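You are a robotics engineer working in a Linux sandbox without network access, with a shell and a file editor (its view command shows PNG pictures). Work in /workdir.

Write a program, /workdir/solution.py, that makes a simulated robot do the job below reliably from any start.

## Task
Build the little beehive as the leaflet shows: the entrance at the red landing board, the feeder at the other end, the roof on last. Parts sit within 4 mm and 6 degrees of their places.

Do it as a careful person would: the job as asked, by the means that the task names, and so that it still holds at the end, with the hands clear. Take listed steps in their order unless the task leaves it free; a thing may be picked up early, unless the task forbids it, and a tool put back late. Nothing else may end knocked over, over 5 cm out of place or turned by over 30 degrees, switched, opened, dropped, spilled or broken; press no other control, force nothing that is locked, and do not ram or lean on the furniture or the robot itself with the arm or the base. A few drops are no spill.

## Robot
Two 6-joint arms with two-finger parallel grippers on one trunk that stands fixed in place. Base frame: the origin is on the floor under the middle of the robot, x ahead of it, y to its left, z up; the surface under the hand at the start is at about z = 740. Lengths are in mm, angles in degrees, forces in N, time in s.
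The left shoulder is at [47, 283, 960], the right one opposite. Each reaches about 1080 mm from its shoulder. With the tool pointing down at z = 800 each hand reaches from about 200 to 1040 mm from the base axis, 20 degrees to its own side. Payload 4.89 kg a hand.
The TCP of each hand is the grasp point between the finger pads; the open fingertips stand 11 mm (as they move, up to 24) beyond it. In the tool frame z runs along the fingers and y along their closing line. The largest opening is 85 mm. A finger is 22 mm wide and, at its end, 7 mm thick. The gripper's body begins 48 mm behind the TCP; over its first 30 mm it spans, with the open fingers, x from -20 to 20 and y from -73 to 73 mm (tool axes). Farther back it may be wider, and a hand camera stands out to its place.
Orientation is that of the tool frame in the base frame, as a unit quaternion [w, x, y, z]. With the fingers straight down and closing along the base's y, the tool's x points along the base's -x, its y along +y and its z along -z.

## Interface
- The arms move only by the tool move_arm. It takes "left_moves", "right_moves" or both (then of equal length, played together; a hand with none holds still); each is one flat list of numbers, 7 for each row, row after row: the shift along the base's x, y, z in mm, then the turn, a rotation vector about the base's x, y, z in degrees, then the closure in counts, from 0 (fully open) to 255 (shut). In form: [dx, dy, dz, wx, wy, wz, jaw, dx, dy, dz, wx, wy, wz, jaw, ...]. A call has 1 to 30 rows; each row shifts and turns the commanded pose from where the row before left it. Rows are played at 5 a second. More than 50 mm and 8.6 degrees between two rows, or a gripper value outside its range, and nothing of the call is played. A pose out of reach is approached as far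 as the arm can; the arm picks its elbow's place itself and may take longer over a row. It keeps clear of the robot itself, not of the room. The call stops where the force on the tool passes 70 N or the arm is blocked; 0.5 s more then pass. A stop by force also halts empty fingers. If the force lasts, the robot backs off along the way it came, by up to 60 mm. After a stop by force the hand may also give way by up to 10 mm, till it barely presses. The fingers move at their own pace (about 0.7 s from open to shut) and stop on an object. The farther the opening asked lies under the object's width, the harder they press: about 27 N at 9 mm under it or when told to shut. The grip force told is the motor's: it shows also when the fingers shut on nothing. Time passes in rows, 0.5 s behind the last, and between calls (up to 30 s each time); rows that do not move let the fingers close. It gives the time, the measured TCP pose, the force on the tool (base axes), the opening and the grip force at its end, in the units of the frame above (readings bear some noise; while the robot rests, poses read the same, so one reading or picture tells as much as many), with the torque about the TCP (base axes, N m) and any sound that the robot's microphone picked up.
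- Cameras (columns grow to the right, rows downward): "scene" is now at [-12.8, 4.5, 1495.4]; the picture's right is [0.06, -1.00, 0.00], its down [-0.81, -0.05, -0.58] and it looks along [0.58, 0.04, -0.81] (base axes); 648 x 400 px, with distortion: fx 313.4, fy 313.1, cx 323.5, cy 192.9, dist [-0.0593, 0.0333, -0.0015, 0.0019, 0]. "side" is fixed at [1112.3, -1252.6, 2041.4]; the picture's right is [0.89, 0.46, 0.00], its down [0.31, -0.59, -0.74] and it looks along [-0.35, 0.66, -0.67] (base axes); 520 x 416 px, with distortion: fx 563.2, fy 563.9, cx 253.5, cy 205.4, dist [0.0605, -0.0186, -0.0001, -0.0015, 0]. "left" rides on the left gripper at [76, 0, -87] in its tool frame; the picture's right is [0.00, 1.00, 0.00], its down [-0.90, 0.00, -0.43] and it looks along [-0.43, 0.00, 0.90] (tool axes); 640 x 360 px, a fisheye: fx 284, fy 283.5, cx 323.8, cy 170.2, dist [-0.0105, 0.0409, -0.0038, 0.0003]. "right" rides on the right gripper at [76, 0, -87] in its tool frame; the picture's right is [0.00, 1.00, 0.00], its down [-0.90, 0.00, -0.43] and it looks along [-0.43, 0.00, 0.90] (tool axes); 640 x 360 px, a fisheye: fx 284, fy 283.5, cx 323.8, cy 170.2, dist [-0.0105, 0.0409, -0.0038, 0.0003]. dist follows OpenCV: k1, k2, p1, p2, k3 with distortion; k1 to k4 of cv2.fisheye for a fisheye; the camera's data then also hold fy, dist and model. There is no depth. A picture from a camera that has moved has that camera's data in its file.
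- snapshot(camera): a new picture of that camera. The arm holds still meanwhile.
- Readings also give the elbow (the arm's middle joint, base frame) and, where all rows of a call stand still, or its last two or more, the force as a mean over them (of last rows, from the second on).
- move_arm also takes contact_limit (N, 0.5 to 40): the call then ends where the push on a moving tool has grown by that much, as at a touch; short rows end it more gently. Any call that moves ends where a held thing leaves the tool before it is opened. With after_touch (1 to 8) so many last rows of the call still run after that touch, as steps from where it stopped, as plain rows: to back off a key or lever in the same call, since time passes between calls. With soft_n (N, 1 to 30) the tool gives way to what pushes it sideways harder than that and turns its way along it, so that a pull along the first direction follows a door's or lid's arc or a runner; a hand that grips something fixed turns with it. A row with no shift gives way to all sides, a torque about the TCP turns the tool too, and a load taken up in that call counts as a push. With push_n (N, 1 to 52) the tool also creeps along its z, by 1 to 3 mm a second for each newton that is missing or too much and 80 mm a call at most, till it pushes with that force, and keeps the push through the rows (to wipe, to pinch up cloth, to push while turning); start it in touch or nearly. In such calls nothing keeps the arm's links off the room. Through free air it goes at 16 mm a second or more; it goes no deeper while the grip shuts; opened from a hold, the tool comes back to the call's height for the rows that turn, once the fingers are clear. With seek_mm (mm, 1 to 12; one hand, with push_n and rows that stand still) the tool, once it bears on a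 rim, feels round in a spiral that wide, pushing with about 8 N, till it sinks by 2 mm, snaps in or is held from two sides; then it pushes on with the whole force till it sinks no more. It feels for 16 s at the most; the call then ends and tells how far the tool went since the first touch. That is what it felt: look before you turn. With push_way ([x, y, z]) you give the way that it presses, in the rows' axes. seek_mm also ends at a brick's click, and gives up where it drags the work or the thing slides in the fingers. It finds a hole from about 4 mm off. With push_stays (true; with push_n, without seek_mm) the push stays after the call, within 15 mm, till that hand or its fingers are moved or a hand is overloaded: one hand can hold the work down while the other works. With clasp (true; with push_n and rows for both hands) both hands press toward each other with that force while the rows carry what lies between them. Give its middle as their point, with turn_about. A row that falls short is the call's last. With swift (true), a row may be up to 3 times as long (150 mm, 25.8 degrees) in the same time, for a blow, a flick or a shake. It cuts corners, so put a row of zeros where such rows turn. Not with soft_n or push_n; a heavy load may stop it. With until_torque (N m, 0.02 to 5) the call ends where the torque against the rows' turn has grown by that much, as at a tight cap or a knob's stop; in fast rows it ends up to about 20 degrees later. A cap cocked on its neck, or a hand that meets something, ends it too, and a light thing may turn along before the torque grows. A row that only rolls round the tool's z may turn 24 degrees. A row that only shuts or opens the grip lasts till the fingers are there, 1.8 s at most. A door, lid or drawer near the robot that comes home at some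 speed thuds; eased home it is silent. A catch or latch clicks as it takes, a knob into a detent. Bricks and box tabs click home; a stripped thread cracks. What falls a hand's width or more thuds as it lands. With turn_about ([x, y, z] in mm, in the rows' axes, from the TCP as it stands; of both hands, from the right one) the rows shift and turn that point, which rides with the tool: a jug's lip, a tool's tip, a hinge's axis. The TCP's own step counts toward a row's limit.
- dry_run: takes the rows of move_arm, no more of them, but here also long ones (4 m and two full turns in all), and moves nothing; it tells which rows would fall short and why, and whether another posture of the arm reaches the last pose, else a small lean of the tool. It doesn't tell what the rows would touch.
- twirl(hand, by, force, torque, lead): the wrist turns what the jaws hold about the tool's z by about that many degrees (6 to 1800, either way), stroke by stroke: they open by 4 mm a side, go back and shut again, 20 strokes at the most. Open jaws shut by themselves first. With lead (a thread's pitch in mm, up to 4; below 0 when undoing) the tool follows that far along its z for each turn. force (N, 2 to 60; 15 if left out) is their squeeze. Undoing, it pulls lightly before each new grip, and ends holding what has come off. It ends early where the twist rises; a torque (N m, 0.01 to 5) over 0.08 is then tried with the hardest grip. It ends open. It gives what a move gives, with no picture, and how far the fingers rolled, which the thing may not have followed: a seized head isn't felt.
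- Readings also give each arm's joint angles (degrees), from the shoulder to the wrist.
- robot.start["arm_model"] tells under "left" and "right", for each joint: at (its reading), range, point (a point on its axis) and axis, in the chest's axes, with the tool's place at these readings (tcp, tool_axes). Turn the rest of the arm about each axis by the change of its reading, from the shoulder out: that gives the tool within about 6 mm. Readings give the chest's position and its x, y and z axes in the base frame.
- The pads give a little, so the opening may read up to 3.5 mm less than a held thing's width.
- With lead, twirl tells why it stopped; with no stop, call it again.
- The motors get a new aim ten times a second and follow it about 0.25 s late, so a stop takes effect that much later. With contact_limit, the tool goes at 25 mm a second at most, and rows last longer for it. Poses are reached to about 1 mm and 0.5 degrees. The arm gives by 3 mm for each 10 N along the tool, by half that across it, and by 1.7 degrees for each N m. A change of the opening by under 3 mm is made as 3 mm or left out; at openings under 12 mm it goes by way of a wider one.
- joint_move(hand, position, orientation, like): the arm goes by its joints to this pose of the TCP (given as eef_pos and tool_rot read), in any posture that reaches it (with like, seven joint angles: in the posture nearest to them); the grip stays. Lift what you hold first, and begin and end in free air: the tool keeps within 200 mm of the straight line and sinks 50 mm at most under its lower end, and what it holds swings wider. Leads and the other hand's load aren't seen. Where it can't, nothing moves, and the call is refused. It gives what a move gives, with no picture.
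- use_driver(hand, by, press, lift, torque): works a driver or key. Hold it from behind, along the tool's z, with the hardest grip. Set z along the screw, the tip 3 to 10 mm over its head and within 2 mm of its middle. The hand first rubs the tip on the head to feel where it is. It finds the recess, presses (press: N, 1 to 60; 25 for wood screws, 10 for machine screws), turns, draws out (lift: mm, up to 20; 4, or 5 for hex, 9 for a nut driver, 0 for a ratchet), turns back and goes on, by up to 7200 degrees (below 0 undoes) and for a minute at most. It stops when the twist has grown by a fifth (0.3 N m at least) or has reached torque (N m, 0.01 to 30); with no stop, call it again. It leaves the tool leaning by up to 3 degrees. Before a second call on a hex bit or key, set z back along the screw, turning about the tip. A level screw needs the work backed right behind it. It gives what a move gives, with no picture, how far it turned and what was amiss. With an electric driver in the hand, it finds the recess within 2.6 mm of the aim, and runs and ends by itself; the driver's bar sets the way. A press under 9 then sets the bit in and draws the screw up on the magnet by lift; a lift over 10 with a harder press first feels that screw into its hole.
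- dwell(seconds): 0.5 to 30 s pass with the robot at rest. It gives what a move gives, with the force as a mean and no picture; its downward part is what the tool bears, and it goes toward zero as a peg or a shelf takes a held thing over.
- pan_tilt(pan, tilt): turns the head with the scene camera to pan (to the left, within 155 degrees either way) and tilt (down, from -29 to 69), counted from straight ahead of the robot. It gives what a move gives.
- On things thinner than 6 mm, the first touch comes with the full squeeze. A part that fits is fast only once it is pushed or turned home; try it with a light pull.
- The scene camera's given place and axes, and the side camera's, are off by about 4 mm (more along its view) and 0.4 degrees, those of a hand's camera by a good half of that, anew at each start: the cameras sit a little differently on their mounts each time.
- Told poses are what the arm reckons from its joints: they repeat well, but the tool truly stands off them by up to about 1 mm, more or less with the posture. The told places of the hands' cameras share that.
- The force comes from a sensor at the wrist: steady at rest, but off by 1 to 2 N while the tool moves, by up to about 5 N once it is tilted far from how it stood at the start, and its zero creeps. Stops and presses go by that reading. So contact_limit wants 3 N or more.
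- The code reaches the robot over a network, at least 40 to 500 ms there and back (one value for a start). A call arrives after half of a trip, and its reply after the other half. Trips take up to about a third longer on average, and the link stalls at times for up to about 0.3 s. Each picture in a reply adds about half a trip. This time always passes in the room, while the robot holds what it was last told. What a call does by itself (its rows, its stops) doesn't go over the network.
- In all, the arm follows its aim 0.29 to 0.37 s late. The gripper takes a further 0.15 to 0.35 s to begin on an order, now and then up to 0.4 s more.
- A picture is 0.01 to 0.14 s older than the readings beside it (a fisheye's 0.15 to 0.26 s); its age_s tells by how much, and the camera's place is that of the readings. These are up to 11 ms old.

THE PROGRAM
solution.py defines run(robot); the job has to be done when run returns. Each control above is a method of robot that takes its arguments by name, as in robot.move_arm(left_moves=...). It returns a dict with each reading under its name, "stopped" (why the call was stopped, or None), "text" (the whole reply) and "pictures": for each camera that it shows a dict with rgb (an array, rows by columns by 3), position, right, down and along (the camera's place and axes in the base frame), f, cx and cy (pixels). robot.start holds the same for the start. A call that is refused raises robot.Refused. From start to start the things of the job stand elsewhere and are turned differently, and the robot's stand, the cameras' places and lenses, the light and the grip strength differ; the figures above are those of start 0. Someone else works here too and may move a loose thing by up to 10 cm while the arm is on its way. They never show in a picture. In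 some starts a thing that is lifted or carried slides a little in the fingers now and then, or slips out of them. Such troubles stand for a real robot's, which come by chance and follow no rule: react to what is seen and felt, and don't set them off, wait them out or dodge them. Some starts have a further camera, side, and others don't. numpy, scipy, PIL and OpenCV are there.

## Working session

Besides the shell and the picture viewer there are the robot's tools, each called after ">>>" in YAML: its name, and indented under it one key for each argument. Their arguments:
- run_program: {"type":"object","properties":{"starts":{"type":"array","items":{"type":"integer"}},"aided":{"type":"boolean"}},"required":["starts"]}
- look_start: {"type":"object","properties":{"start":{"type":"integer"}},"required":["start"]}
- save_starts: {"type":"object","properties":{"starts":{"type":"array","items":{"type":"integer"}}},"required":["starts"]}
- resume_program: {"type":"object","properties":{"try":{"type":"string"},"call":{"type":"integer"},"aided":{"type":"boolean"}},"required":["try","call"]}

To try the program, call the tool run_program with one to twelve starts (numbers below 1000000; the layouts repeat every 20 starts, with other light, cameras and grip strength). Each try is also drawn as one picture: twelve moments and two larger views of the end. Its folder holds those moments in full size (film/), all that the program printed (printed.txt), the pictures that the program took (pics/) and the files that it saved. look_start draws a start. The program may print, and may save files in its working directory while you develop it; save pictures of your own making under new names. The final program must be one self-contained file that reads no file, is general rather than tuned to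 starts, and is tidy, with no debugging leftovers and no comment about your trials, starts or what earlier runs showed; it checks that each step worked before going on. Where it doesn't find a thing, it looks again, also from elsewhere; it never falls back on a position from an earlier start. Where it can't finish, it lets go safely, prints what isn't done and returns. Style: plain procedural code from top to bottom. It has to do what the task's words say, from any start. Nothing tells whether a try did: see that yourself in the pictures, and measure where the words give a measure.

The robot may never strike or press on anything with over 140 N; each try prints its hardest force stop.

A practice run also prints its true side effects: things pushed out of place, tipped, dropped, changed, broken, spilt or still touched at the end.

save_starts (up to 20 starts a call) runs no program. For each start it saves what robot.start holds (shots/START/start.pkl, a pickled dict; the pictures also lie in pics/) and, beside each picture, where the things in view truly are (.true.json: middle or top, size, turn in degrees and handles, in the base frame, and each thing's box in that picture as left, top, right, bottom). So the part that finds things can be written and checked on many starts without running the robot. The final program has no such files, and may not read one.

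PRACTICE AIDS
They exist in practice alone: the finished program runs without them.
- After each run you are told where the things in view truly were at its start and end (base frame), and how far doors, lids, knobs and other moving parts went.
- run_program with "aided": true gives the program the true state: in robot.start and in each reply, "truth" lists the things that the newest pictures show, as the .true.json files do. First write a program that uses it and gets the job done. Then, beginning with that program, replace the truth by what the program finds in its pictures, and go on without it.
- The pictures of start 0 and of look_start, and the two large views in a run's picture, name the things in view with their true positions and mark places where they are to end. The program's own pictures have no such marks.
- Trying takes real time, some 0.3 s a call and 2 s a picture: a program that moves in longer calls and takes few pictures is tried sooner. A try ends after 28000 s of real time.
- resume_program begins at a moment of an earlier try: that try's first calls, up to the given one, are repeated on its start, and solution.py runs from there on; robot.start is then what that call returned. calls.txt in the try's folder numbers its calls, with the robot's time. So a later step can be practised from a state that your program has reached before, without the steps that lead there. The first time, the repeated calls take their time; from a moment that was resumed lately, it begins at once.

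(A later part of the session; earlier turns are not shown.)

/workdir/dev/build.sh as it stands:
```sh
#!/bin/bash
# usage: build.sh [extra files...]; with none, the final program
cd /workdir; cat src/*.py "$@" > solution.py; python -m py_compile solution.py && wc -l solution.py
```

>>> run_program:
  starts: [200,201,202,203,204,205,206,207,208,209,210,211]

```text
start 200: the program ran to its end; ended at 1094 s after 452 calls; force stops 0; side effects: none; picture: runs/029_start200/film.png
truly, at the start (base frame, mm): grooved post middle [370.0, 130.0, 810.0], turned -90.0 degrees; grooved post middle [370.0, 72.0, 810.0], turned -90.0 degrees; grooved post middle [370.0, 14.0, 810.0], turned -90.0 degrees; grooved post middle [370.0, -44.0, 810.0], turned -90.0 degrees; notched side wall middle [652.0, 318.0, 803.0], turned -90.0 degrees; notched side wall middle [610.0, 318.0, 803.0], turned -90.0 degrees; plain end wall middle [568.0, 388.0, 803.0], turned -90.0 degrees; entrance wall middle [563.0, 248.0, 803.0], turned -90.0 degrees; entrance slide middle [662.0, 104.0, 747.0], turned -134.0 degrees; syrup feeder middle [602.0, -225.0, 799.0], turned -90.0 degrees; comb frame middle [602.0, -261.0, 800.0], turned -90.0 degrees; comb frame middle [602.0, -297.0, 800.0], turned -90.0 degrees; comb frame middle [602.0, -333.0, 800.0], turned -90.0 degrees; comb frame middle [602.0, -369.0, 800.0], turned -90.0 degrees; comb frame middle [602.0, -405.0, 800.0], turned -90.0 degrees; crown board middle [406.0, -357.0, 752.0], turned -89.0 degrees
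truly, at the end (base frame, mm): grooved post middle [602.0, -108.0, 815.0], turned -90.0 degrees; grooved post middle [468.0, 128.0, 815.0], turned 90.0 degrees; grooved post middle [603.0, 128.0, 815.0], turned 0.0 degrees; grooved post middle [468.0, -108.0, 815.0], turned -178.0 degrees; notched side wall middle [468.0, 10.0, 819.0], turned 90.0 degrees; notched side wall middle [602.0, 10.0, 819.0], turned -90.0 degrees; plain end wall middle [534.0, 128.0, 819.0], turned 0.0 degrees; entrance wall middle [534.0, -112.0, 819.0], turned 0.0 degrees; entrance slide middle [535.0, -124.0, 787.0], turned 0.0 degrees; syrup feeder middle [535.0, 100.0, 827.0], turned 90.0 degrees; comb frame middle [534.0, -79.0, 828.0], turned -90.0 degrees; comb frame middle [535.0, -43.0, 828.0], turned -90.0 degrees; comb frame middle [535.0, -7.0, 828.0], turned -90.0 degrees; comb frame middle [534.0, 28.0, 828.0], turned -90.0 degrees; comb frame middle [535.0, 64.0, 828.0], turned -90.0 degrees; crown board middle [535.0, 11.0, 886.0], turned -90.0 degrees
The hive is built.

start 201: the program ran to its end; ended at 1055 s after 452 calls; force stops 0; side effects: none; picture: runs/029_start201/film.png
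truly, at the start (base frame, mm): grooved post middle [370.0, 80.0, 810.0], turned -90.0 degrees; grooved post middle [370.0, 22.0, 810.0], turned -90.0 degrees; grooved post middle [370.0, -36.0, 810.0], turned -90.0 degrees; grooved post middle [369.0, -94.0, 810.0], turned -91.0 degrees; notched side wall middle [652.0, 268.0, 803.0], turned -90.0 degrees; notched side wall middle [610.0, 268.0, 803.0], turned -90.0 degrees; plain end wall middle [568.0, 338.0, 803.0], turned -90.0 degrees; entrance wall middle [563.0, 198.0, 803.0], turned -90.0 degrees; entrance slide middle [403.0, -99.0, 759.0], turned -89.0 degrees; syrup feeder middle [602.0, -275.0, 799.0], turned -90.0 degrees; comb frame middle [602.0, -311.0, 800.0], turned -90.0 degrees; comb frame middle [602.0, -347.0, 800.0], turned -90.0 degrees; comb frame middle [602.0, -383.0, 800.0], turned -90.0 degrees; comb frame middle [602.0, -419.0, 800.0], turned -90.0 degrees; comb frame middle [602.0, -455.0, 800.0], turned -90.0 degrees; crown board middle [394.0, -401.0, 752.0], turned -93.0 degrees
truly, at the end (base frame, mm): grooved post middle [602.0, -158.0, 816.0], turned -90.0 degrees; grooved post middle [602.0, 78.0, 815.0], turned 0.0 degrees; grooved post middle [467.0, 78.0, 815.0], turned 90.0 degrees; grooved post middle [468.0, -158.0, 816.0], turned -180.0 degrees; notched side wall middle [467.0, -40.0, 819.0], turned 90.0 degrees; notched side wall middle [601.0, -39.0, 819.0], turned 90.0 degrees; plain end wall middle [534.0, 78.0, 819.0], turned 0.0 degrees; entrance wall middle [534.0, -162.0, 819.0], turned 0.0 degrees; entrance slide middle [534.0, -174.0, 787.0], turned 0.0 degrees; syrup feeder middle [534.0, 50.0, 827.0], turned 90.0 degrees; comb frame middle [534.0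, -129.0, 828.0], turned -90.0 degrees; comb frame middle [535.0, -93.0, 828.0], turned -90.0 degrees; comb frame middle [535.0, -57.0, 828.0], turned -90.0 degrees; comb frame middle [534.0, -21.0, 828.0], turned -90.0 degrees; comb frame middle [535.0, 14.0, 828.0], turned -90.0 degrees; crown board middle [534.0, -39.0, 886.0], turned -90.0 degrees
The hive is built.

start 202: the program ran to its end; ended at 1206 s after 523 calls; force stops 0; side effects: none; picture: runs/029_start202/film.png
truly, at the start (base frame, mm): grooved post middle [320.0, 30.0, 810.0], turned -90.0 degrees; grooved post middle [320.0, -28.0, 810.0], turned -90.0 degrees; grooved post middle [320.0, -86.0, 810.0], turned -90.0 degrees; grooved post middle [320.0, -144.0, 810.0], turned -90.0 degrees; notched side wall middle [602.0, 218.0, 803.0], turned -90.0 degrees; notched side wall middle [560.0, 218.0, 803.0], turned -90.0 degrees; plain end wall middle [518.0, 288.0, 803.0], turned -90.0 degrees; entrance wall middle [513.0, 148.0, 803.0], turned -90.0 degrees; entrance slide middle [635.0, -254.0, 747.0], turned -11.0 degrees; syrup feeder middle [667.0, -406.0, 787.0], turned -167.0 degrees; comb frame middle [552.0, -361.0, 800.0], turned -90.0 degrees; comb frame middle [552.0, -397.0, 800.0], turned -90.0 degrees; comb frame middle [552.0, -433.0, 800.0], turned -90.0 degrees; comb frame middle [552.0, -469.0, 800.0], turned -90.0 degrees; comb frame middle [552.0, -505.0, 800.0], turned -90.0 degrees; crown board middle [348.0, -441.0, 752.0], turned -87.0 degrees
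truly, at the end (base frame, mm): grooved post middle [553.0, -208.0, 815.0], turned -90.0 degrees; grooved post middle [552.0, 28.0, 815.0], turned 2.0 degrees; grooved post middle [418.0, 28.0, 815.0], turned 90.0 degrees; grooved post middle [418.0, -208.0, 815.0], turned 179.0 degrees; notched side wall middle [419.0, -90.0, 819.0], turned 90.0 degrees; notched side wall middle [553.0, -90.0, 819.0], turned 90.0 degrees; plain end wall middle [485.0, 28.0, 819.0], turned 0.0 degrees; entrance wall middle [486.0, -213.0, 819.0], turned 0.0 degrees; entrance slide middle [486.0, -224.0, 787.0], turned 0.0 degrees; syrup feeder middle [486.0, -1.0, 827.0], turned 90.0 degrees; comb frame middle [486.0, -36.0, 828.0], turned -90.0 degrees; comb frame middle [486.0, -72.0, 828.0], turned -90.0 degrees; comb frame middle [486.0, -145.0, 828.0], turned -90.0 degrees; comb frame middle [486.0, -108.0, 828.0], turned -90.0 degrees; comb frame middle [486.0, -180.0, 828.0], turned -90.0 degrees; crown board middle [485.0, -90.0, 886.0], turned -90.0 degrees
The hive is built.

start 203: the program ran to its end; ended at 986 s after 428 calls; force stops 0; side effects: none; picture: runs/029_start203/film.png
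truly, at the start (base frame, mm): grooved post middle [270.0, 130.0, 810.0], turned -90.0 degrees; grooved post middle [270.0, 72.0, 810.0], turned -90.0 degrees; grooved post middle [270.0, 14.0, 810.0], turned -90.0 degrees; grooved post middle [270.0, -44.0, 810.0], turned -90.0 degrees; notched side wall middle [552.0, 318.0, 803.0], turned -90.0 degrees; notched side wall middle [510.0, 318.0, 803.0], turned -90.0 degrees; plain end wall middle [468.0, 388.0, 803.0], turned -90.0 degrees; entrance wall middle [463.0, 248.0, 803.0], turned -90.0 degrees; entrance slide middle [270.0, -86.0, 781.0], turned 0.0 degrees; syrup feeder middle [502.0, -225.0, 799.0], turned -90.0 degrees; comb frame middle [502.0, -261.0, 800.0], turned -90.0 degrees; comb frame middle [502.0, -297.0, 800.0], turned -90.0 degrees; comb frame middle [502.0, -333.0, 800.0], turned -90.0 degrees; comb frame middle [502.0, -369.0, 800.0], turned -90.0 degrees; comb frame middle [502.0, -405.0, 800.0], turned -90.0 degrees; crown board middle [295.0, -348.0, 752.0], turned -93.0 degrees
truly, at the end (base frame, mm): grooved post middle [502.0, -108.0, 815.0], turned -90.0 degrees; grooved post middle [368.0, 128.0, 815.0], turned 90.0 degrees; grooved post middle [502.0, 128.0, 815.0], turned 0.0 degrees; grooved post middle [368.0, -108.0, 815.0], turned -179.0 degrees; notched side wall middle [367.0, 11.0, 819.0], turned -90.0 degrees; notched side wall middle [501.0, 11.0, 819.0], turned -90.0 degrees; plain end wall middle [434.0, 129.0, 819.0], turned 0.0 degrees; entrance wall middle [434.0, -112.0, 819.0], turned 0.0 degrees; entrance slide middle [434.0, -124.0, 787.0], turned 0.0 degrees; syrup feeder middle [435.0, 102.0, 827.0], turned 90.0 degrees; comb frame middle [434.0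, 66.0, 828.0], turned -90.0 degrees; comb frame middle [434.0, 29.0, 828.0], turned -90.0 degrees; comb frame middle [434.0, -44.0, 828.0], turned -90.0 degrees; comb frame middle [435.0, -7.0, 828.0], turned -90.0 degrees; comb frame middle [434.0, -79.0, 828.0], turned -90.0 degrees; crown board middle [434.0, 11.0, 886.0], turned -90.0 degrees
The hive is built.

start 204: the program ran to its end; ended at 1169 s after 431 calls; force stops 0; side effects: none; picture: runs/029_start204/film.png
truly, at the start (base frame, mm): grooved post middle [470.0, 130.0, 810.0], turned -90.0 degrees; grooved post middle [470.0, 72.0, 810.0], turned -90.0 degrees; grooved post middle [470.0, 14.0, 810.0], turned -90.0 degrees; grooved post middle [470.0, -44.0, 810.0], turned -90.0 degrees; notched side wall middle [752.0, 318.0, 803.0], turned -90.0 degrees; notched side wall middle [710.0, 318.0, 803.0], turned -90.0 degrees; plain end wall middle [668.0, 388.0, 803.0], turned -90.0 degrees; entrance wall middle [663.0, 248.0, 803.0], turned -90.0 degrees; entrance slide middle [470.0, -86.0, 781.0], turned 0.0 degrees; syrup feeder middle [702.0, -225.0, 799.0], turned -90.0 degrees; comb frame middle [702.0, -261.0, 800.0], turned -90.0 degrees; comb frame middle [702.0, -297.0, 800.0], turned -90.0 degrees; comb frame middle [702.0, -333.0, 800.0], turned -90.0 degrees; comb frame middle [702.0, -369.0, 800.0], turned -90.0 degrees; comb frame middle [702.0, -405.0, 800.0], turned -90.0 degrees; crown board middle [507.0, -315.0, 752.0], turned -95.0 degrees
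truly, at the end (base frame, mm): grooved post middle [702.0, -108.0, 815.0], turned -90.0 degrees; grooved post middle [568.0, 128.0, 815.0], turned 90.0 degrees; grooved post middle [702.0, 128.0, 815.0], turned -1.0 degrees; grooved post middle [568.0, -108.0, 815.0], turned 180.0 degrees; notched side wall middle [567.0, 10.0, 819.0], turned -90.0 degrees; notched side wall middle [701.0, 11.0, 819.0], turned 90.0 degrees; plain end wall middle [634.0, 128.0, 819.0], turned 0.0 degrees; entrance wall middle [634.0, -112.0, 819.0], turned 0.0 degrees; entrance slide middle [635.0, -124.0, 787.0], turned 0.0 degrees; syrup feeder middle [634.0, 100.0, 827.0], turned 90.0 degrees; comb frame middle [635.0, 65.0, 828.0], turned -90.0 degrees; comb frame middle [634.0, 29.0, 828.0], turned -90.0 degrees; comb frame middle [635.0, -44.0, 828.0], turned -90.0 degrees; comb frame middle [635.0, -7.0, 828.0], turned -90.0 degrees; comb frame middle [634.0, -79.0, 828.0], turned -90.0 degrees; crown board middle [635.0, 11.0, 886.0], turned -90.0 degrees
The hive is built.

start 205: the program ran to its end; ended at 1043 s after 427 calls; force stops 0; side effects: none; picture: runs/029_start205/film.png
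truly, at the start (base frame, mm): grooved post middle [370.0, 130.0, 810.0], turned -90.0 degrees; grooved post middle [370.0, 72.0, 810.0], turned -90.0 degrees; grooved post middle [370.0, 14.0, 810.0], turned -90.0 degrees; grooved post middle [370.0, -44.0, 810.0], turned -90.0 degrees; notched side wall middle [652.0, 318.0, 803.0], turned -90.0 degrees; notched side wall middle [610.0, 318.0, 803.0], turned -90.0 degrees; plain end wall middle [568.0, 388.0, 803.0], turned -90.0 degrees; entrance wall middle [563.0, 248.0, 803.0], turned -90.0 degrees; entrance slide middle [370.0, -86.0, 781.0], turned 0.0 degrees; syrup feeder middle [602.0, -225.0, 799.0], turned -90.0 degrees; comb frame middle [602.0, -261.0, 800.0], turned -90.0 degrees; comb frame middle [602.0, -297.0, 800.0], turned -90.0 degrees; comb frame middle [602.0, -333.0, 800.0], turned -90.0 degrees; comb frame middle [602.0, -369.0, 800.0], turned -90.0 degrees; comb frame middle [602.0, -405.0, 800.0], turned -90.0 degrees; crown board middle [406.0, -321.0, 752.0], turned -95.0 degrees
truly, at the end (base frame, mm): grooved post middle [602.0, -109.0, 815.0], turned -90.0 degrees; grooved post middle [468.0, 128.0, 815.0], turned 90.0 degrees; grooved post middle [602.0, 128.0, 815.0], turned 0.0 degrees; grooved post middle [468.0, -108.0, 815.0], turned 180.0 degrees; notched side wall middle [468.0, 11.0, 819.0], turned 90.0 degrees; notched side wall middle [602.0, 10.0, 819.0], turned -90.0 degrees; plain end wall middle [535.0, 128.0, 819.0], turned 0.0 degrees; entrance wall middle [534.0, -113.0, 819.0], turned 0.0 degrees; entrance slide middle [535.0, -125.0, 787.0], turned 0.0 degrees; syrup feeder middle [535.0, 101.0, 827.0], turned 90.0 degrees; comb frame middle [538.0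, 65.0, 828.0], turned -90.0 degrees; comb frame middle [535.0, -8.0, 828.0], turned -90.0 degrees; comb frame middle [539.0, -43.0, 828.0], turned -90.0 degrees; comb frame middle [535.0, 29.0, 828.0], turned -90.0 degrees; comb frame middle [534.0, -80.0, 828.0], turned -90.0 degrees; crown board middle [535.0, 10.0, 886.0], turned -90.0 degrees
The hive is built.

start 206: the program ran to its end; ended at 1009 s after 425 calls; force stops 0; side effects: none; picture: runs/029_start206/film.png
truly, at the start (base frame, mm): grooved post middle [320.0, 130.0, 810.0], turned -90.0 degrees; grooved post middle [320.0, 72.0, 810.0], turned -90.0 degrees; grooved post middle [320.0, 14.0, 810.0], turned -90.0 degrees; grooved post middle [320.0, -44.0, 810.0], turned -90.0 degrees; notched side wall middle [602.0, 318.0, 803.0], turned -90.0 degrees; notched side wall middle [560.0, 318.0, 803.0], turned -90.0 degrees; plain end wall middle [518.0, 388.0, 803.0], turned -90.0 degrees; entrance wall middle [513.0, 248.0, 803.0], turned -90.0 degrees; entrance slide middle [320.0, -86.0, 781.0], turned 0.0 degrees; syrup feeder middle [552.0, -225.0, 799.0], turned -90.0 degrees; comb frame middle [552.0, -261.0, 800.0], turned -90.0 degrees; comb frame middle [552.0, -297.0, 800.0], turned -90.0 degrees; comb frame middle [552.0, -333.0, 800.0], turned -90.0 degrees; comb frame middle [552.0, -369.0, 800.0], turned -90.0 degrees; comb frame middle [552.0, -405.0, 800.0], turned -90.0 degrees; crown board middle [355.0, -329.0, 752.0], turned -84.0 degrees
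truly, at the end (base frame, mm): grooved post middle [552.0, -109.0, 815.0], turned -90.0 degrees; grooved post middle [418.0, 128.0, 815.0], turned 90.0 degrees; grooved post middle [552.0, 128.0, 815.0], turned 2.0 degrees; grooved post middle [418.0, -109.0, 815.0], turned 180.0 degrees; notched side wall middle [418.0, 10.0, 819.0], turned -90.0 degrees; notched side wall middle [552.0, 9.0, 819.0], turned -90.0 degrees; plain end wall middle [484.0, 127.0, 819.0], turned 0.0 degrees; entrance wall middle [484.0, -113.0, 819.0], turned 0.0 degrees; entrance slide middle [485.0, -125.0, 787.0], turned 0.0 degrees; syrup feeder middle [485.0, 100.0, 827.0], turned 90.0 degrees; comb frame middle [485.0, -81.0, 828.0], turned -90.0 degrees; comb frame middle [485.0, 28.0, 828.0], turned -90.0 degrees; comb frame middle [485.0, -44.0, 828.0], turned -90.0 degrees; comb frame middle [486.0, -8.0, 828.0], turned -90.0 degrees; comb frame middle [485.0, 64.0, 828.0], turned -90.0 degrees; crown board middle [485.0, 10.0, 886.0], turned -90.0 degrees
The hive is built.

start 207: the program ran to its end; ended at 1173 s after 473 calls; force stops 0; side effects: none; picture: runs/029_start207/film.png
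truly, at the start (base frame, mm): grooved post middle [320.0, 30.0, 810.0], turned -90.0 degrees; grooved post middle [320.0, -28.0, 810.0], turned -90.0 degrees; grooved post middle [320.0, -86.0, 810.0], turned -90.0 degrees; grooved post middle [320.0, -144.0, 810.0], turned -90.0 degrees; notched side wall middle [602.0, 218.0, 803.0], turned -90.0 degrees; notched side wall middle [560.0, 218.0, 803.0], turned -90.0 degrees; plain end wall middle [518.0, 288.0, 803.0], turned -90.0 degrees; entrance wall middle [513.0, 148.0, 803.0], turned -90.0 degrees; entrance slide middle [320.0, -186.0, 781.0], turned 0.0 degrees; syrup feeder middle [552.0, -325.0, 799.0], turned -90.0 degrees; comb frame middle [552.0, -361.0, 800.0], turned -90.0 degrees; comb frame middle [552.0, -397.0, 800.0], turned -90.0 degrees; comb frame middle [552.0, -433.0, 800.0], turned -90.0 degrees; comb frame middle [552.0, -469.0, 800.0], turned -90.0 degrees; comb frame middle [552.0, -505.0, 800.0], turned -90.0 degrees; crown board middle [346.0, -427.0, 752.0], turned -87.0 degrees
truly, at the end (base frame, mm): grooved post middle [418.0, -208.0, 815.0], turned 179.0 degrees; grooved post middle [419.0, 28.0, 815.0], turned 90.0 degrees; grooved post middle [553.0, 28.0, 815.0], turned 0.0 degrees; grooved post middle [552.0, -208.0, 815.0], turned -90.0 degrees; notched side wall middle [419.0, -89.0, 819.0], turned -90.0 degrees; notched side wall middle [553.0, -89.0, 819.0], turned -90.0 degrees; plain end wall middle [486.0, 29.0, 819.0], turned 0.0 degrees; entrance wall middle [485.0, -213.0, 819.0], turned 0.0 degrees; entrance slide middle [485.0, -225.0, 787.0], turned 0.0 degrees; syrup feeder middle [486.0, 1.0, 827.0], turned 90.0 degrees; comb frame middle [487.0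, -71.0, 828.0], turned -90.0 degrees; comb frame middle [485.0, -35.0, 828.0], turned -90.0 degrees; comb frame middle [486.0, -143.0, 828.0], turned -90.0 degrees; comb frame middle [486.0, -107.0, 828.0], turned -90.0 degrees; comb frame middle [486.0, -179.0, 828.0], turned -90.0 degrees; crown board middle [486.0, -89.0, 886.0], turned -90.0 degrees
The hive is built.

start 208: the program ran to its end; ended at 1070 s after 429 calls; force stops 0; side effects: none; picture: runs/029_start208/film.png
truly, at the start (base frame, mm): grooved post middle [270.0, 130.0, 810.0], turned -90.0 degrees; grooved post middle [270.0, 72.0, 810.0], turned -90.0 degrees; grooved post middle [270.0, 14.0, 810.0], turned -90.0 degrees; grooved post middle [270.0, -44.0, 810.0], turned -90.0 degrees; notched side wall middle [552.0, 318.0, 803.0], turned -90.0 degrees; notched side wall middle [510.0, 318.0, 803.0], turned -90.0 degrees; plain end wall middle [468.0, 388.0, 803.0], turned -90.0 degrees; entrance wall middle [463.0, 248.0, 803.0], turned -90.0 degrees; entrance slide middle [270.0, -86.0, 781.0], turned 0.0 degrees; syrup feeder middle [502.0, -225.0, 799.0], turned -90.0 degrees; comb frame middle [502.0, -261.0, 800.0], turned -90.0 degrees; comb frame middle [502.0, -297.0, 800.0], turned -90.0 degrees; comb frame middle [502.0, -333.0, 800.0], turned -90.0 degrees; comb frame middle [502.0, -369.0, 800.0], turned -90.0 degrees; comb frame middle [502.0, -405.0, 800.0], turned -90.0 degrees; crown board middle [310.0, -351.0, 752.0], turned -98.0 degrees
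truly, at the end (base frame, mm): grooved post middle [502.0, -108.0, 815.0], turned -91.0 degrees; grooved post middle [368.0, 128.0, 815.0], turned 90.0 degrees; grooved post middle [502.0, 128.0, 815.0], turned 0.0 degrees; grooved post middle [368.0, -108.0, 815.0], turned 180.0 degrees; notched side wall middle [368.0, 10.0, 819.0], turned 90.0 degrees; notched side wall middle [503.0, 11.0, 819.0], turned 90.0 degrees; plain end wall middle [434.0, 128.0, 819.0], turned 0.0 degrees; entrance wall middle [435.0, -113.0, 819.0], turned 0.0 degrees; entrance slide middle [435.0, -125.0, 787.0], turned 0.0 degrees; syrup feeder middle [435.0, 101.0, 827.0], turned 90.0 degrees; comb frame middle [435.0, -80.0, 828.0], turned -90.0 degrees; comb frame middle [436.0, -44.0, 828.0], turned -90.0 degrees; comb frame middle [436.0, -7.0, 828.0], turned -90.0 degrees; comb frame middle [435.0, 28.0, 828.0], turned -90.0 degrees; comb frame middle [435.0, 64.0, 828.0], turned -90.0 degrees; crown board middle [435.0, 11.0, 886.0], turned -90.0 degrees
The hive is built.

start 209: the program ran to its end; ended at 1080 s after 457 calls; force stops 0; side effects: none; picture: runs/029_start209/film.png
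truly, at the start (base frame, mm): grooved post middle [470.0, 130.0, 810.0], turned -90.0 degrees; grooved post middle [470.0, 72.0, 810.0], turned -90.0 degrees; grooved post middle [470.0, 14.0, 810.0], turned -90.0 degrees; grooved post middle [470.0, -44.0, 810.0], turned -90.0 degrees; notched side wall middle [752.0, 318.0, 803.0], turned -90.0 degrees; notched side wall middle [710.0, 318.0, 803.0], turned -90.0 degrees; plain end wall middle [668.0, 388.0, 803.0], turned -90.0 degrees; entrance wall middle [663.0, 248.0, 803.0], turned -90.0 degrees; entrance slide middle [499.0, 203.0, 747.0], turned 144.0 degrees; syrup feeder middle [702.0, -225.0, 799.0], turned -90.0 degrees; comb frame middle [702.0, -261.0, 800.0], turned -90.0 degrees; comb frame middle [702.0, -297.0, 800.0], turned -90.0 degrees; comb frame middle [702.0, -333.0, 800.0], turned -90.0 degrees; comb frame middle [702.0, -369.0, 800.0], turned -90.0 degrees; comb frame middle [702.0, -405.0, 800.0], turned -90.0 degrees; crown board middle [531.0, -382.0, 752.0], turned -91.0 degrees
truly, at the end (base frame, mm): grooved post middle [571.0, -110.0, 815.0], turned -180.0 degrees; grooved post middle [569.0, 126.0, 815.0], turned 90.0 degrees; grooved post middle [703.0, 127.0, 815.0], turned 1.0 degrees; grooved post middle [705.0, -109.0, 815.0], turned -90.0 degrees; notched side wall middle [570.0, 8.0, 819.0], turned 91.0 degrees; notched side wall middle [704.0, 9.0, 819.0], turned 91.0 degrees; plain end wall middle [635.0, 127.0, 819.0], turned 0.0 degrees; entrance wall middle [638.0, -114.0, 819.0], turned 1.0 degrees; entrance slide middle [638.0, -126.0, 787.0], turned 1.0 degrees; syrup feeder middle [636.0, 98.0, 827.0], turned 91.0 degrees; comb frame middle [636.0,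 62.0, 828.0], turned -89.0 degrees; comb frame middle [637.0, 27.0, 828.0], turned -89.0 degrees; comb frame middle [637.0, -46.0, 828.0], turned -89.0 degrees; comb frame middle [637.0, -10.0, 828.0], turned -89.0 degrees; comb frame middle [637.0, -82.0, 828.0], turned -89.0 degrees; crown board middle [637.0, 8.0, 886.0], turned -89.0 degrees
The hive is built.

start 210: the program ran to its end; ended at 1018 s after 428 calls; force stops 0; side effects: none; picture: runs/029_start210/film.png
truly, at the start (base frame, mm): grooved post middle [470.0, 130.0, 810.0], turned -90.0 degrees; grooved post middle [470.0, 72.0, 810.0], turned -90.0 degrees; grooved post middle [470.0, 14.0, 810.0], turned -90.0 degrees; grooved post middle [470.0, -44.0, 810.0], turned -90.0 degrees; notched side wall middle [752.0, 318.0, 803.0], turned -90.0 degrees; notched side wall middle [710.0, 318.0, 803.0], turned -90.0 degrees; plain end wall middle [668.0, 388.0, 803.0], turned -90.0 degrees; entrance wall middle [663.0, 248.0, 803.0], turned -90.0 degrees; entrance slide middle [470.0, -86.0, 781.0], turned 0.0 degrees; syrup feeder middle [702.0, -225.0, 799.0], turned -90.0 degrees; comb frame middle [702.0, -261.0, 800.0], turned -90.0 degrees; comb frame middle [702.0, -297.0, 800.0], turned -90.0 degrees; comb frame middle [702.0, -333.0, 800.0], turned -90.0 degrees; comb frame middle [702.0, -369.0, 800.0], turned -90.0 degrees; comb frame middle [702.0, -405.0, 800.0], turned -90.0 degrees; crown board middle [518.0, -332.0, 752.0], turned -86.0 degrees
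truly, at the end (base frame, mm): grooved post middle [702.0, -108.0, 815.0], turned -91.0 degrees; grooved post middle [568.0, 128.0, 815.0], turned 90.0 degrees; grooved post middle [702.0, 128.0, 815.0], turned 0.0 degrees; grooved post middle [568.0, -108.0, 815.0], turned -179.0 degrees; notched side wall middle [568.0, 11.0, 819.0], turned 90.0 degrees; notched side wall middle [702.0, 11.0, 819.0], turned 90.0 degrees; plain end wall middle [634.0, 129.0, 819.0], turned 0.0 degrees; entrance wall middle [635.0, -112.0, 819.0], turned 0.0 degrees; entrance slide middle [635.0, -124.0, 787.0], turned 0.0 degrees; syrup feeder middle [636.0, 102.0, 827.0], turned 90.0 degrees; comb frame middle [635.0, 65.0, 828.0], turned -90.0 degrees; comb frame middle [635.0, -43.0, 828.0], turned -90.0 degrees; comb frame middle [635.0, -7.0, 828.0], turned -90.0 degrees; comb frame middle [636.0, 30.0, 828.0], turned -90.0 degrees; crown board middle [635.0, 11.0, 886.0], turned -90.0 degrees; cork bung middle [635.0, 11.0, 886.0], turned -177.0 degrees
The hive is built.

start 211: the program ran to its end; ended at 1270 s after 529 calls; force stops 0; side effects: none; picture: runs/029_start211/film.png
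truly, at the start (base frame, mm): grooved post middle [270.0, 230.0, 810.0], turned -90.0 degrees; grooved post middle [270.0, 172.0, 810.0], turned -90.0 degrees; grooved post middle [270.0, 114.0, 810.0], turned -90.0 degrees; grooved post middle [270.0, 56.0, 810.0], turned -90.0 degrees; notched side wall middle [552.0, 418.0, 803.0], turned -90.0 degrees; notched side wall middle [510.0, 418.0, 803.0], turned -90.0 degrees; plain end wall middle [468.0, 488.0, 803.0], turned -90.0 degrees; entrance wall middle [463.0, 348.0, 803.0], turned -90.0 degrees; entrance slide middle [591.0, 128.0, 747.0], turned -178.0 degrees; syrup feeder middle [502.0, -125.0, 799.0], turned -90.0 degrees; comb frame middle [502.0, -161.0, 800.0], turned -90.0 degrees; comb frame middle [502.0, -197.0, 800.0], turned -90.0 degrees; comb frame middle [502.0, -233.0, 800.0], turned -90.0 degrees; comb frame middle [502.0, -269.0, 800.0], turned -90.0 degrees; comb frame middle [502.0, -305.0, 800.0], turned -90.0 degrees; crown board middle [300.0, -245.0, 752.0], turned -84.0 degrees
truly, at the end (base frame, mm): grooved post middle [502.0, -7.0, 816.0], turned -90.0 degrees; grooved post middle [368.0, 228.0, 815.0], turned 90.0 degrees; grooved post middle [368.0, -8.0, 815.0], turned -179.0 degrees; grooved post middle [502.0, 228.0, 815.0], turned 0.0 degrees; notched side wall middle [368.0, 111.0, 819.0], turned 90.0 degrees; notched side wall middle [502.0, 111.0, 819.0], turned -90.0 degrees; plain end wall middle [434.0, 228.0, 819.0], turned 0.0 degrees; entrance wall middle [435.0, -12.0, 819.0], turned 0.0 degrees; entrance slide middle [435.0, -24.0, 787.0], turned 0.0 degrees; syrup feeder middle [434.0, 202.0, 827.0], turned 90.0 degrees; comb frame middle [435.0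, 166.0, 828.0], turned -90.0 degrees; comb frame middle [435.0, 57.0, 828.0], turned -90.0 degrees; comb frame middle [435.0, 94.0, 828.0], turned -90.0 degrees; comb frame middle [435.0, 130.0, 828.0], turned -90.0 degrees; comb frame middle [435.0, 21.0, 828.0], turned -90.0 degrees; crown board middle [435.0, 111.0, 886.0], turned -90.0 degrees
The hive is built.
```

```bash
cd /workdir && cp -r src dev/src_029 && cp solution.py dev/solution_029.py && ls runs/029_start205 runs/029_start205/film && ls runs/029_start205/pics | wc -l && ls runs/029_start205/pics | tail -8 && tail -5 runs/029_start205/calls.txt | cut -c1-200
```

```text
runs/029_start205:
calls.txt
film
film.png
pics
printed.txt
solution.py

runs/029_start205/film:
00_0s.png
01_43s.png
02_72s.png
03_138s.png
04_177s.png
05_251s.png
06_319s.png
07_447s.png
08_553s.png
09_762s.png
10_892s.png
11_1043s.png
232
466_left.json
466_left.png
468_left.json
468_left.png
471_left.json
471_left.png
477_left.json
477_left.png
423 1032.3 s move_arm
424 1034.5 s move_arm
425 1037.2 s move_arm
426 1037.4 s snapshot
427 1043.3 s move_arm
```

View /workdir/runs/029_start205/film.png

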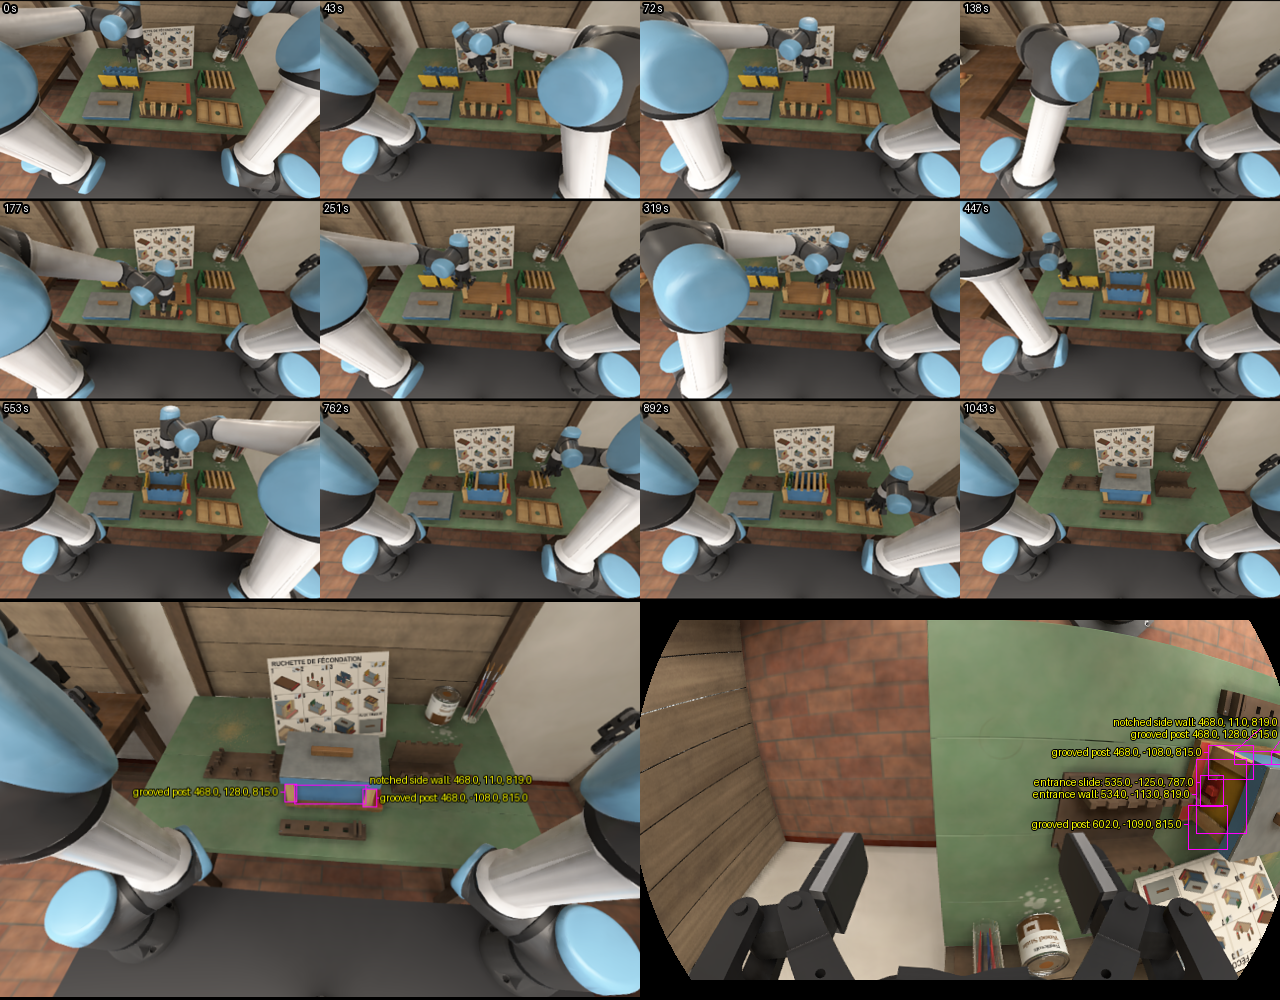

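```bash
cd /workdir && python - <<'E'
import glob,json,cv2,numpy as np
fs=sorted(glob.glob('runs/029_start205/pics/*.png'))
print(len(fs)); print([f.split('/')[-1][:-4] for f in fs[-45:]])
print(open(fs[-20][:-4]+'.json').read()[:700])
E
cat dev/lib.py | head -60
```

```text
116
['292_right', '295_right', '301_right', '304_right', '311_right', '314_right', '317_right', '322_right', '325_right', '333_right', '335_right', '338_right', '343_right', '346_right', '354_right', '356_right', '359_right', '364_right', '367_right', '375_right', '377_right', '380_right', '385_right', '388_right', '396_right', '398_right', '401_right', '406_right', '409_right', '417_right', '419_right', '422_right', '427_right', '430_right', '438_right', '440_right', '443_right', '448_right', '452_left', '455_left', '458_left', '466_left', '468_left', '471_left', '477_left']
{"position": [458.9, -43.3, 988.4], "right": [0.0058, 1.0, -0.0045], "down": [0.9021, -0.0032, 0.4316], "along": [0.4315, -0.0066, -0.9021], "f": 284.0, "cx": 323.8, "cy": 170.2, "fy": 283.5, "dist": [-0.0105, 0.0409, -0.0038, 0.0003], "model": "fisheye", "age_s": 0.21}
import glob, pickle, sys
for _f in sorted(glob.glob('/workdir/src/*.py')):
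    exec(compile(open(_f).read(), _f, 'exec'))
def qpose(st, h):
    q = st[h+'_tool_rot']; T = shift(*st[h+'_eef_pos']); T[:3, :3] = Rotation.from_quat([q[1], q[2], q[3], q[0]]).as_matrix(); return T
def loadv(f, h=None):
    d = pickle.load(open(f, 'rb')); st = d['state']
    if h is None: h = min(('left', 'right'), key=lambda h: np.linalg.norm(np.array(st[h+'_eef_pos'])-d['pic']['position']))
    v = make_view(h, d['pic'], st[h+'_eef_pos'], st[h+'_grip_width']); v['raw'] = d['pic']['rgb']; v['name'] = f.split('/')[-1][:-4]; v['state'] = st
    return v
def draw(view, things, others=(), sc=3, crop=True, gamma=0.8):
    raw = view.get('raw', (view['rgb']*255).astype(np.uint8))
    im = cv2.resize((255*(raw[:, :, ::-1]/255.)**gamma).astype(np.uint8), None, fx=sc, fy=sc, interpolation=cv2.INTER_CUBIC)
    allp = []
    for t in things:
        for s in gather([view], t, list(things)+list(others), 4):
            miss, trust = pull(s, np.zeros(len(s['local'])), 0.8)
            for p, tr in zip(s['pixels'], trust):
                q = (p+.5)*sc-.5; allp.append(q)
                cv2.circle(im, (int(q[0]*16), int(q[1]*16)), 16, (255, 255, 0) if tr > .25 else (255, 0, 255), -1, cv2.LINE_AA, 4)
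    if crop and allp:
        a = np.maximum(np.min(allp, 0)-25, 0).astype(int); b = (np.max(allp, 0)+25).astype(int)
        im = im[a[1]:b[1], a[0]:b[0]]
    im = im[::-1, ::-1].copy() if view['fisheye'] else im.copy()
    cv2.putText(im, view.get('name', ''), (3, 14), 0, .5, (0, 255, 255), 1)
    return im
def pack(ims, W=1900):
    rows = [[]]
    for i in ims:
        if i.shape[1] > W: i = i[:, :W-2]
        if sum(k.shape[1]+2 for k in rows[-1])+i.shape[1]+2 > W: rows.append([])
        rows[-1].append(i)
    out = []
    for l in rows:
        if not l: continue
        H = max(i.shape[0] for i in l); r = np.hstack([cv2.copyMakeBorder(i, 0, H-i.shape[0]+2, 0, 2, 0) for i in l]); out.append(r)
    W = max(r.shape[1] for r in out)
    return np.vstack([cv2.copyMakeBorder(r, 0, 0, 0, W-r.shape[1], 0) for r in out])
def ortho(view, pose, ra, rb, sc=4, grid=10, gamma=.7):
    s = np.arange(ra[0], ra[1], 1/sc); t = np.arange(rb[1], rb[0], -1/sc)
    P = np.stack(np.broadcast_arrays(s[None, :], t[:, None], 0.), -1)
    uv = project(view, apply(pose, P)).astype(np.float32)
    raw = view.get('raw', (view['rgb']*255).astype(np.uint8))
    im = cv2.remap((255*(raw[:, :, ::-1]/255.)**gamma).astype(np.uint8), uv[..., 0], uv[..., 1], cv2.INTER_CUBIC)
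    ov = im.copy()
    for v in np.arange(np.ceil(ra[0]/grid)*grid, ra[1], grid):
        x = int(round((v-ra[0])*sc)); cv2.line(ov, (x, 0), (x, im.shape[0]), (255, 255, 0), 1)
    for v in np.arange(np.ceil(rb[0]/grid)*grid, rb[1], grid):
        y = int(round((rb[1]-v)*sc)); cv2.line(ov, (0, y), (im.shape[1], y), (255, 255, 0), 1)
    im = cv2.addWeighted(im, .78, ov, .22, 0)
    lab = grid*max(1, int(np.ceil(36/(grid*sc))))
    for v in np.arange(np.ceil(ra[0]/lab)*lab, ra[1], lab): cv2.putText(im, '%d' % v, (int((v-ra[0])*sc)-8, 10), 0, .35, (0, 255, 255), 1)
    for v in np.arange(np.ceil(rb[0]/lab)*lab, rb[1], lab): cv2.putText(im, '%d' % v, (0, int((rb[1]-v)*sc)+4), 0, .35, (0, 255, 255), 1)
    return im
def fmt(T): return np.round(np.r_[T[:3, 3], Rotation.from_matrix(T[:3, :3]).as_euler('xyz', degrees=True)], 2).tolist()
np.set_printoptions(suppress=True, precision=2, linewidth=170)
def dimfit(builder, dims, groups, free, its=4, others=()):
    """groups: (views, pose, hand, spread); builder(dims) -> model; fits the dims named in free"""
    things = [dict(kind='x', model=builder(dims), pose=g[1], hand=g[2]) for g in groups]
    for it in range(its):
```

```bash
cd /workdir && dev/build.sh dev/tail.py
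```

```text
1846 solution.py
```

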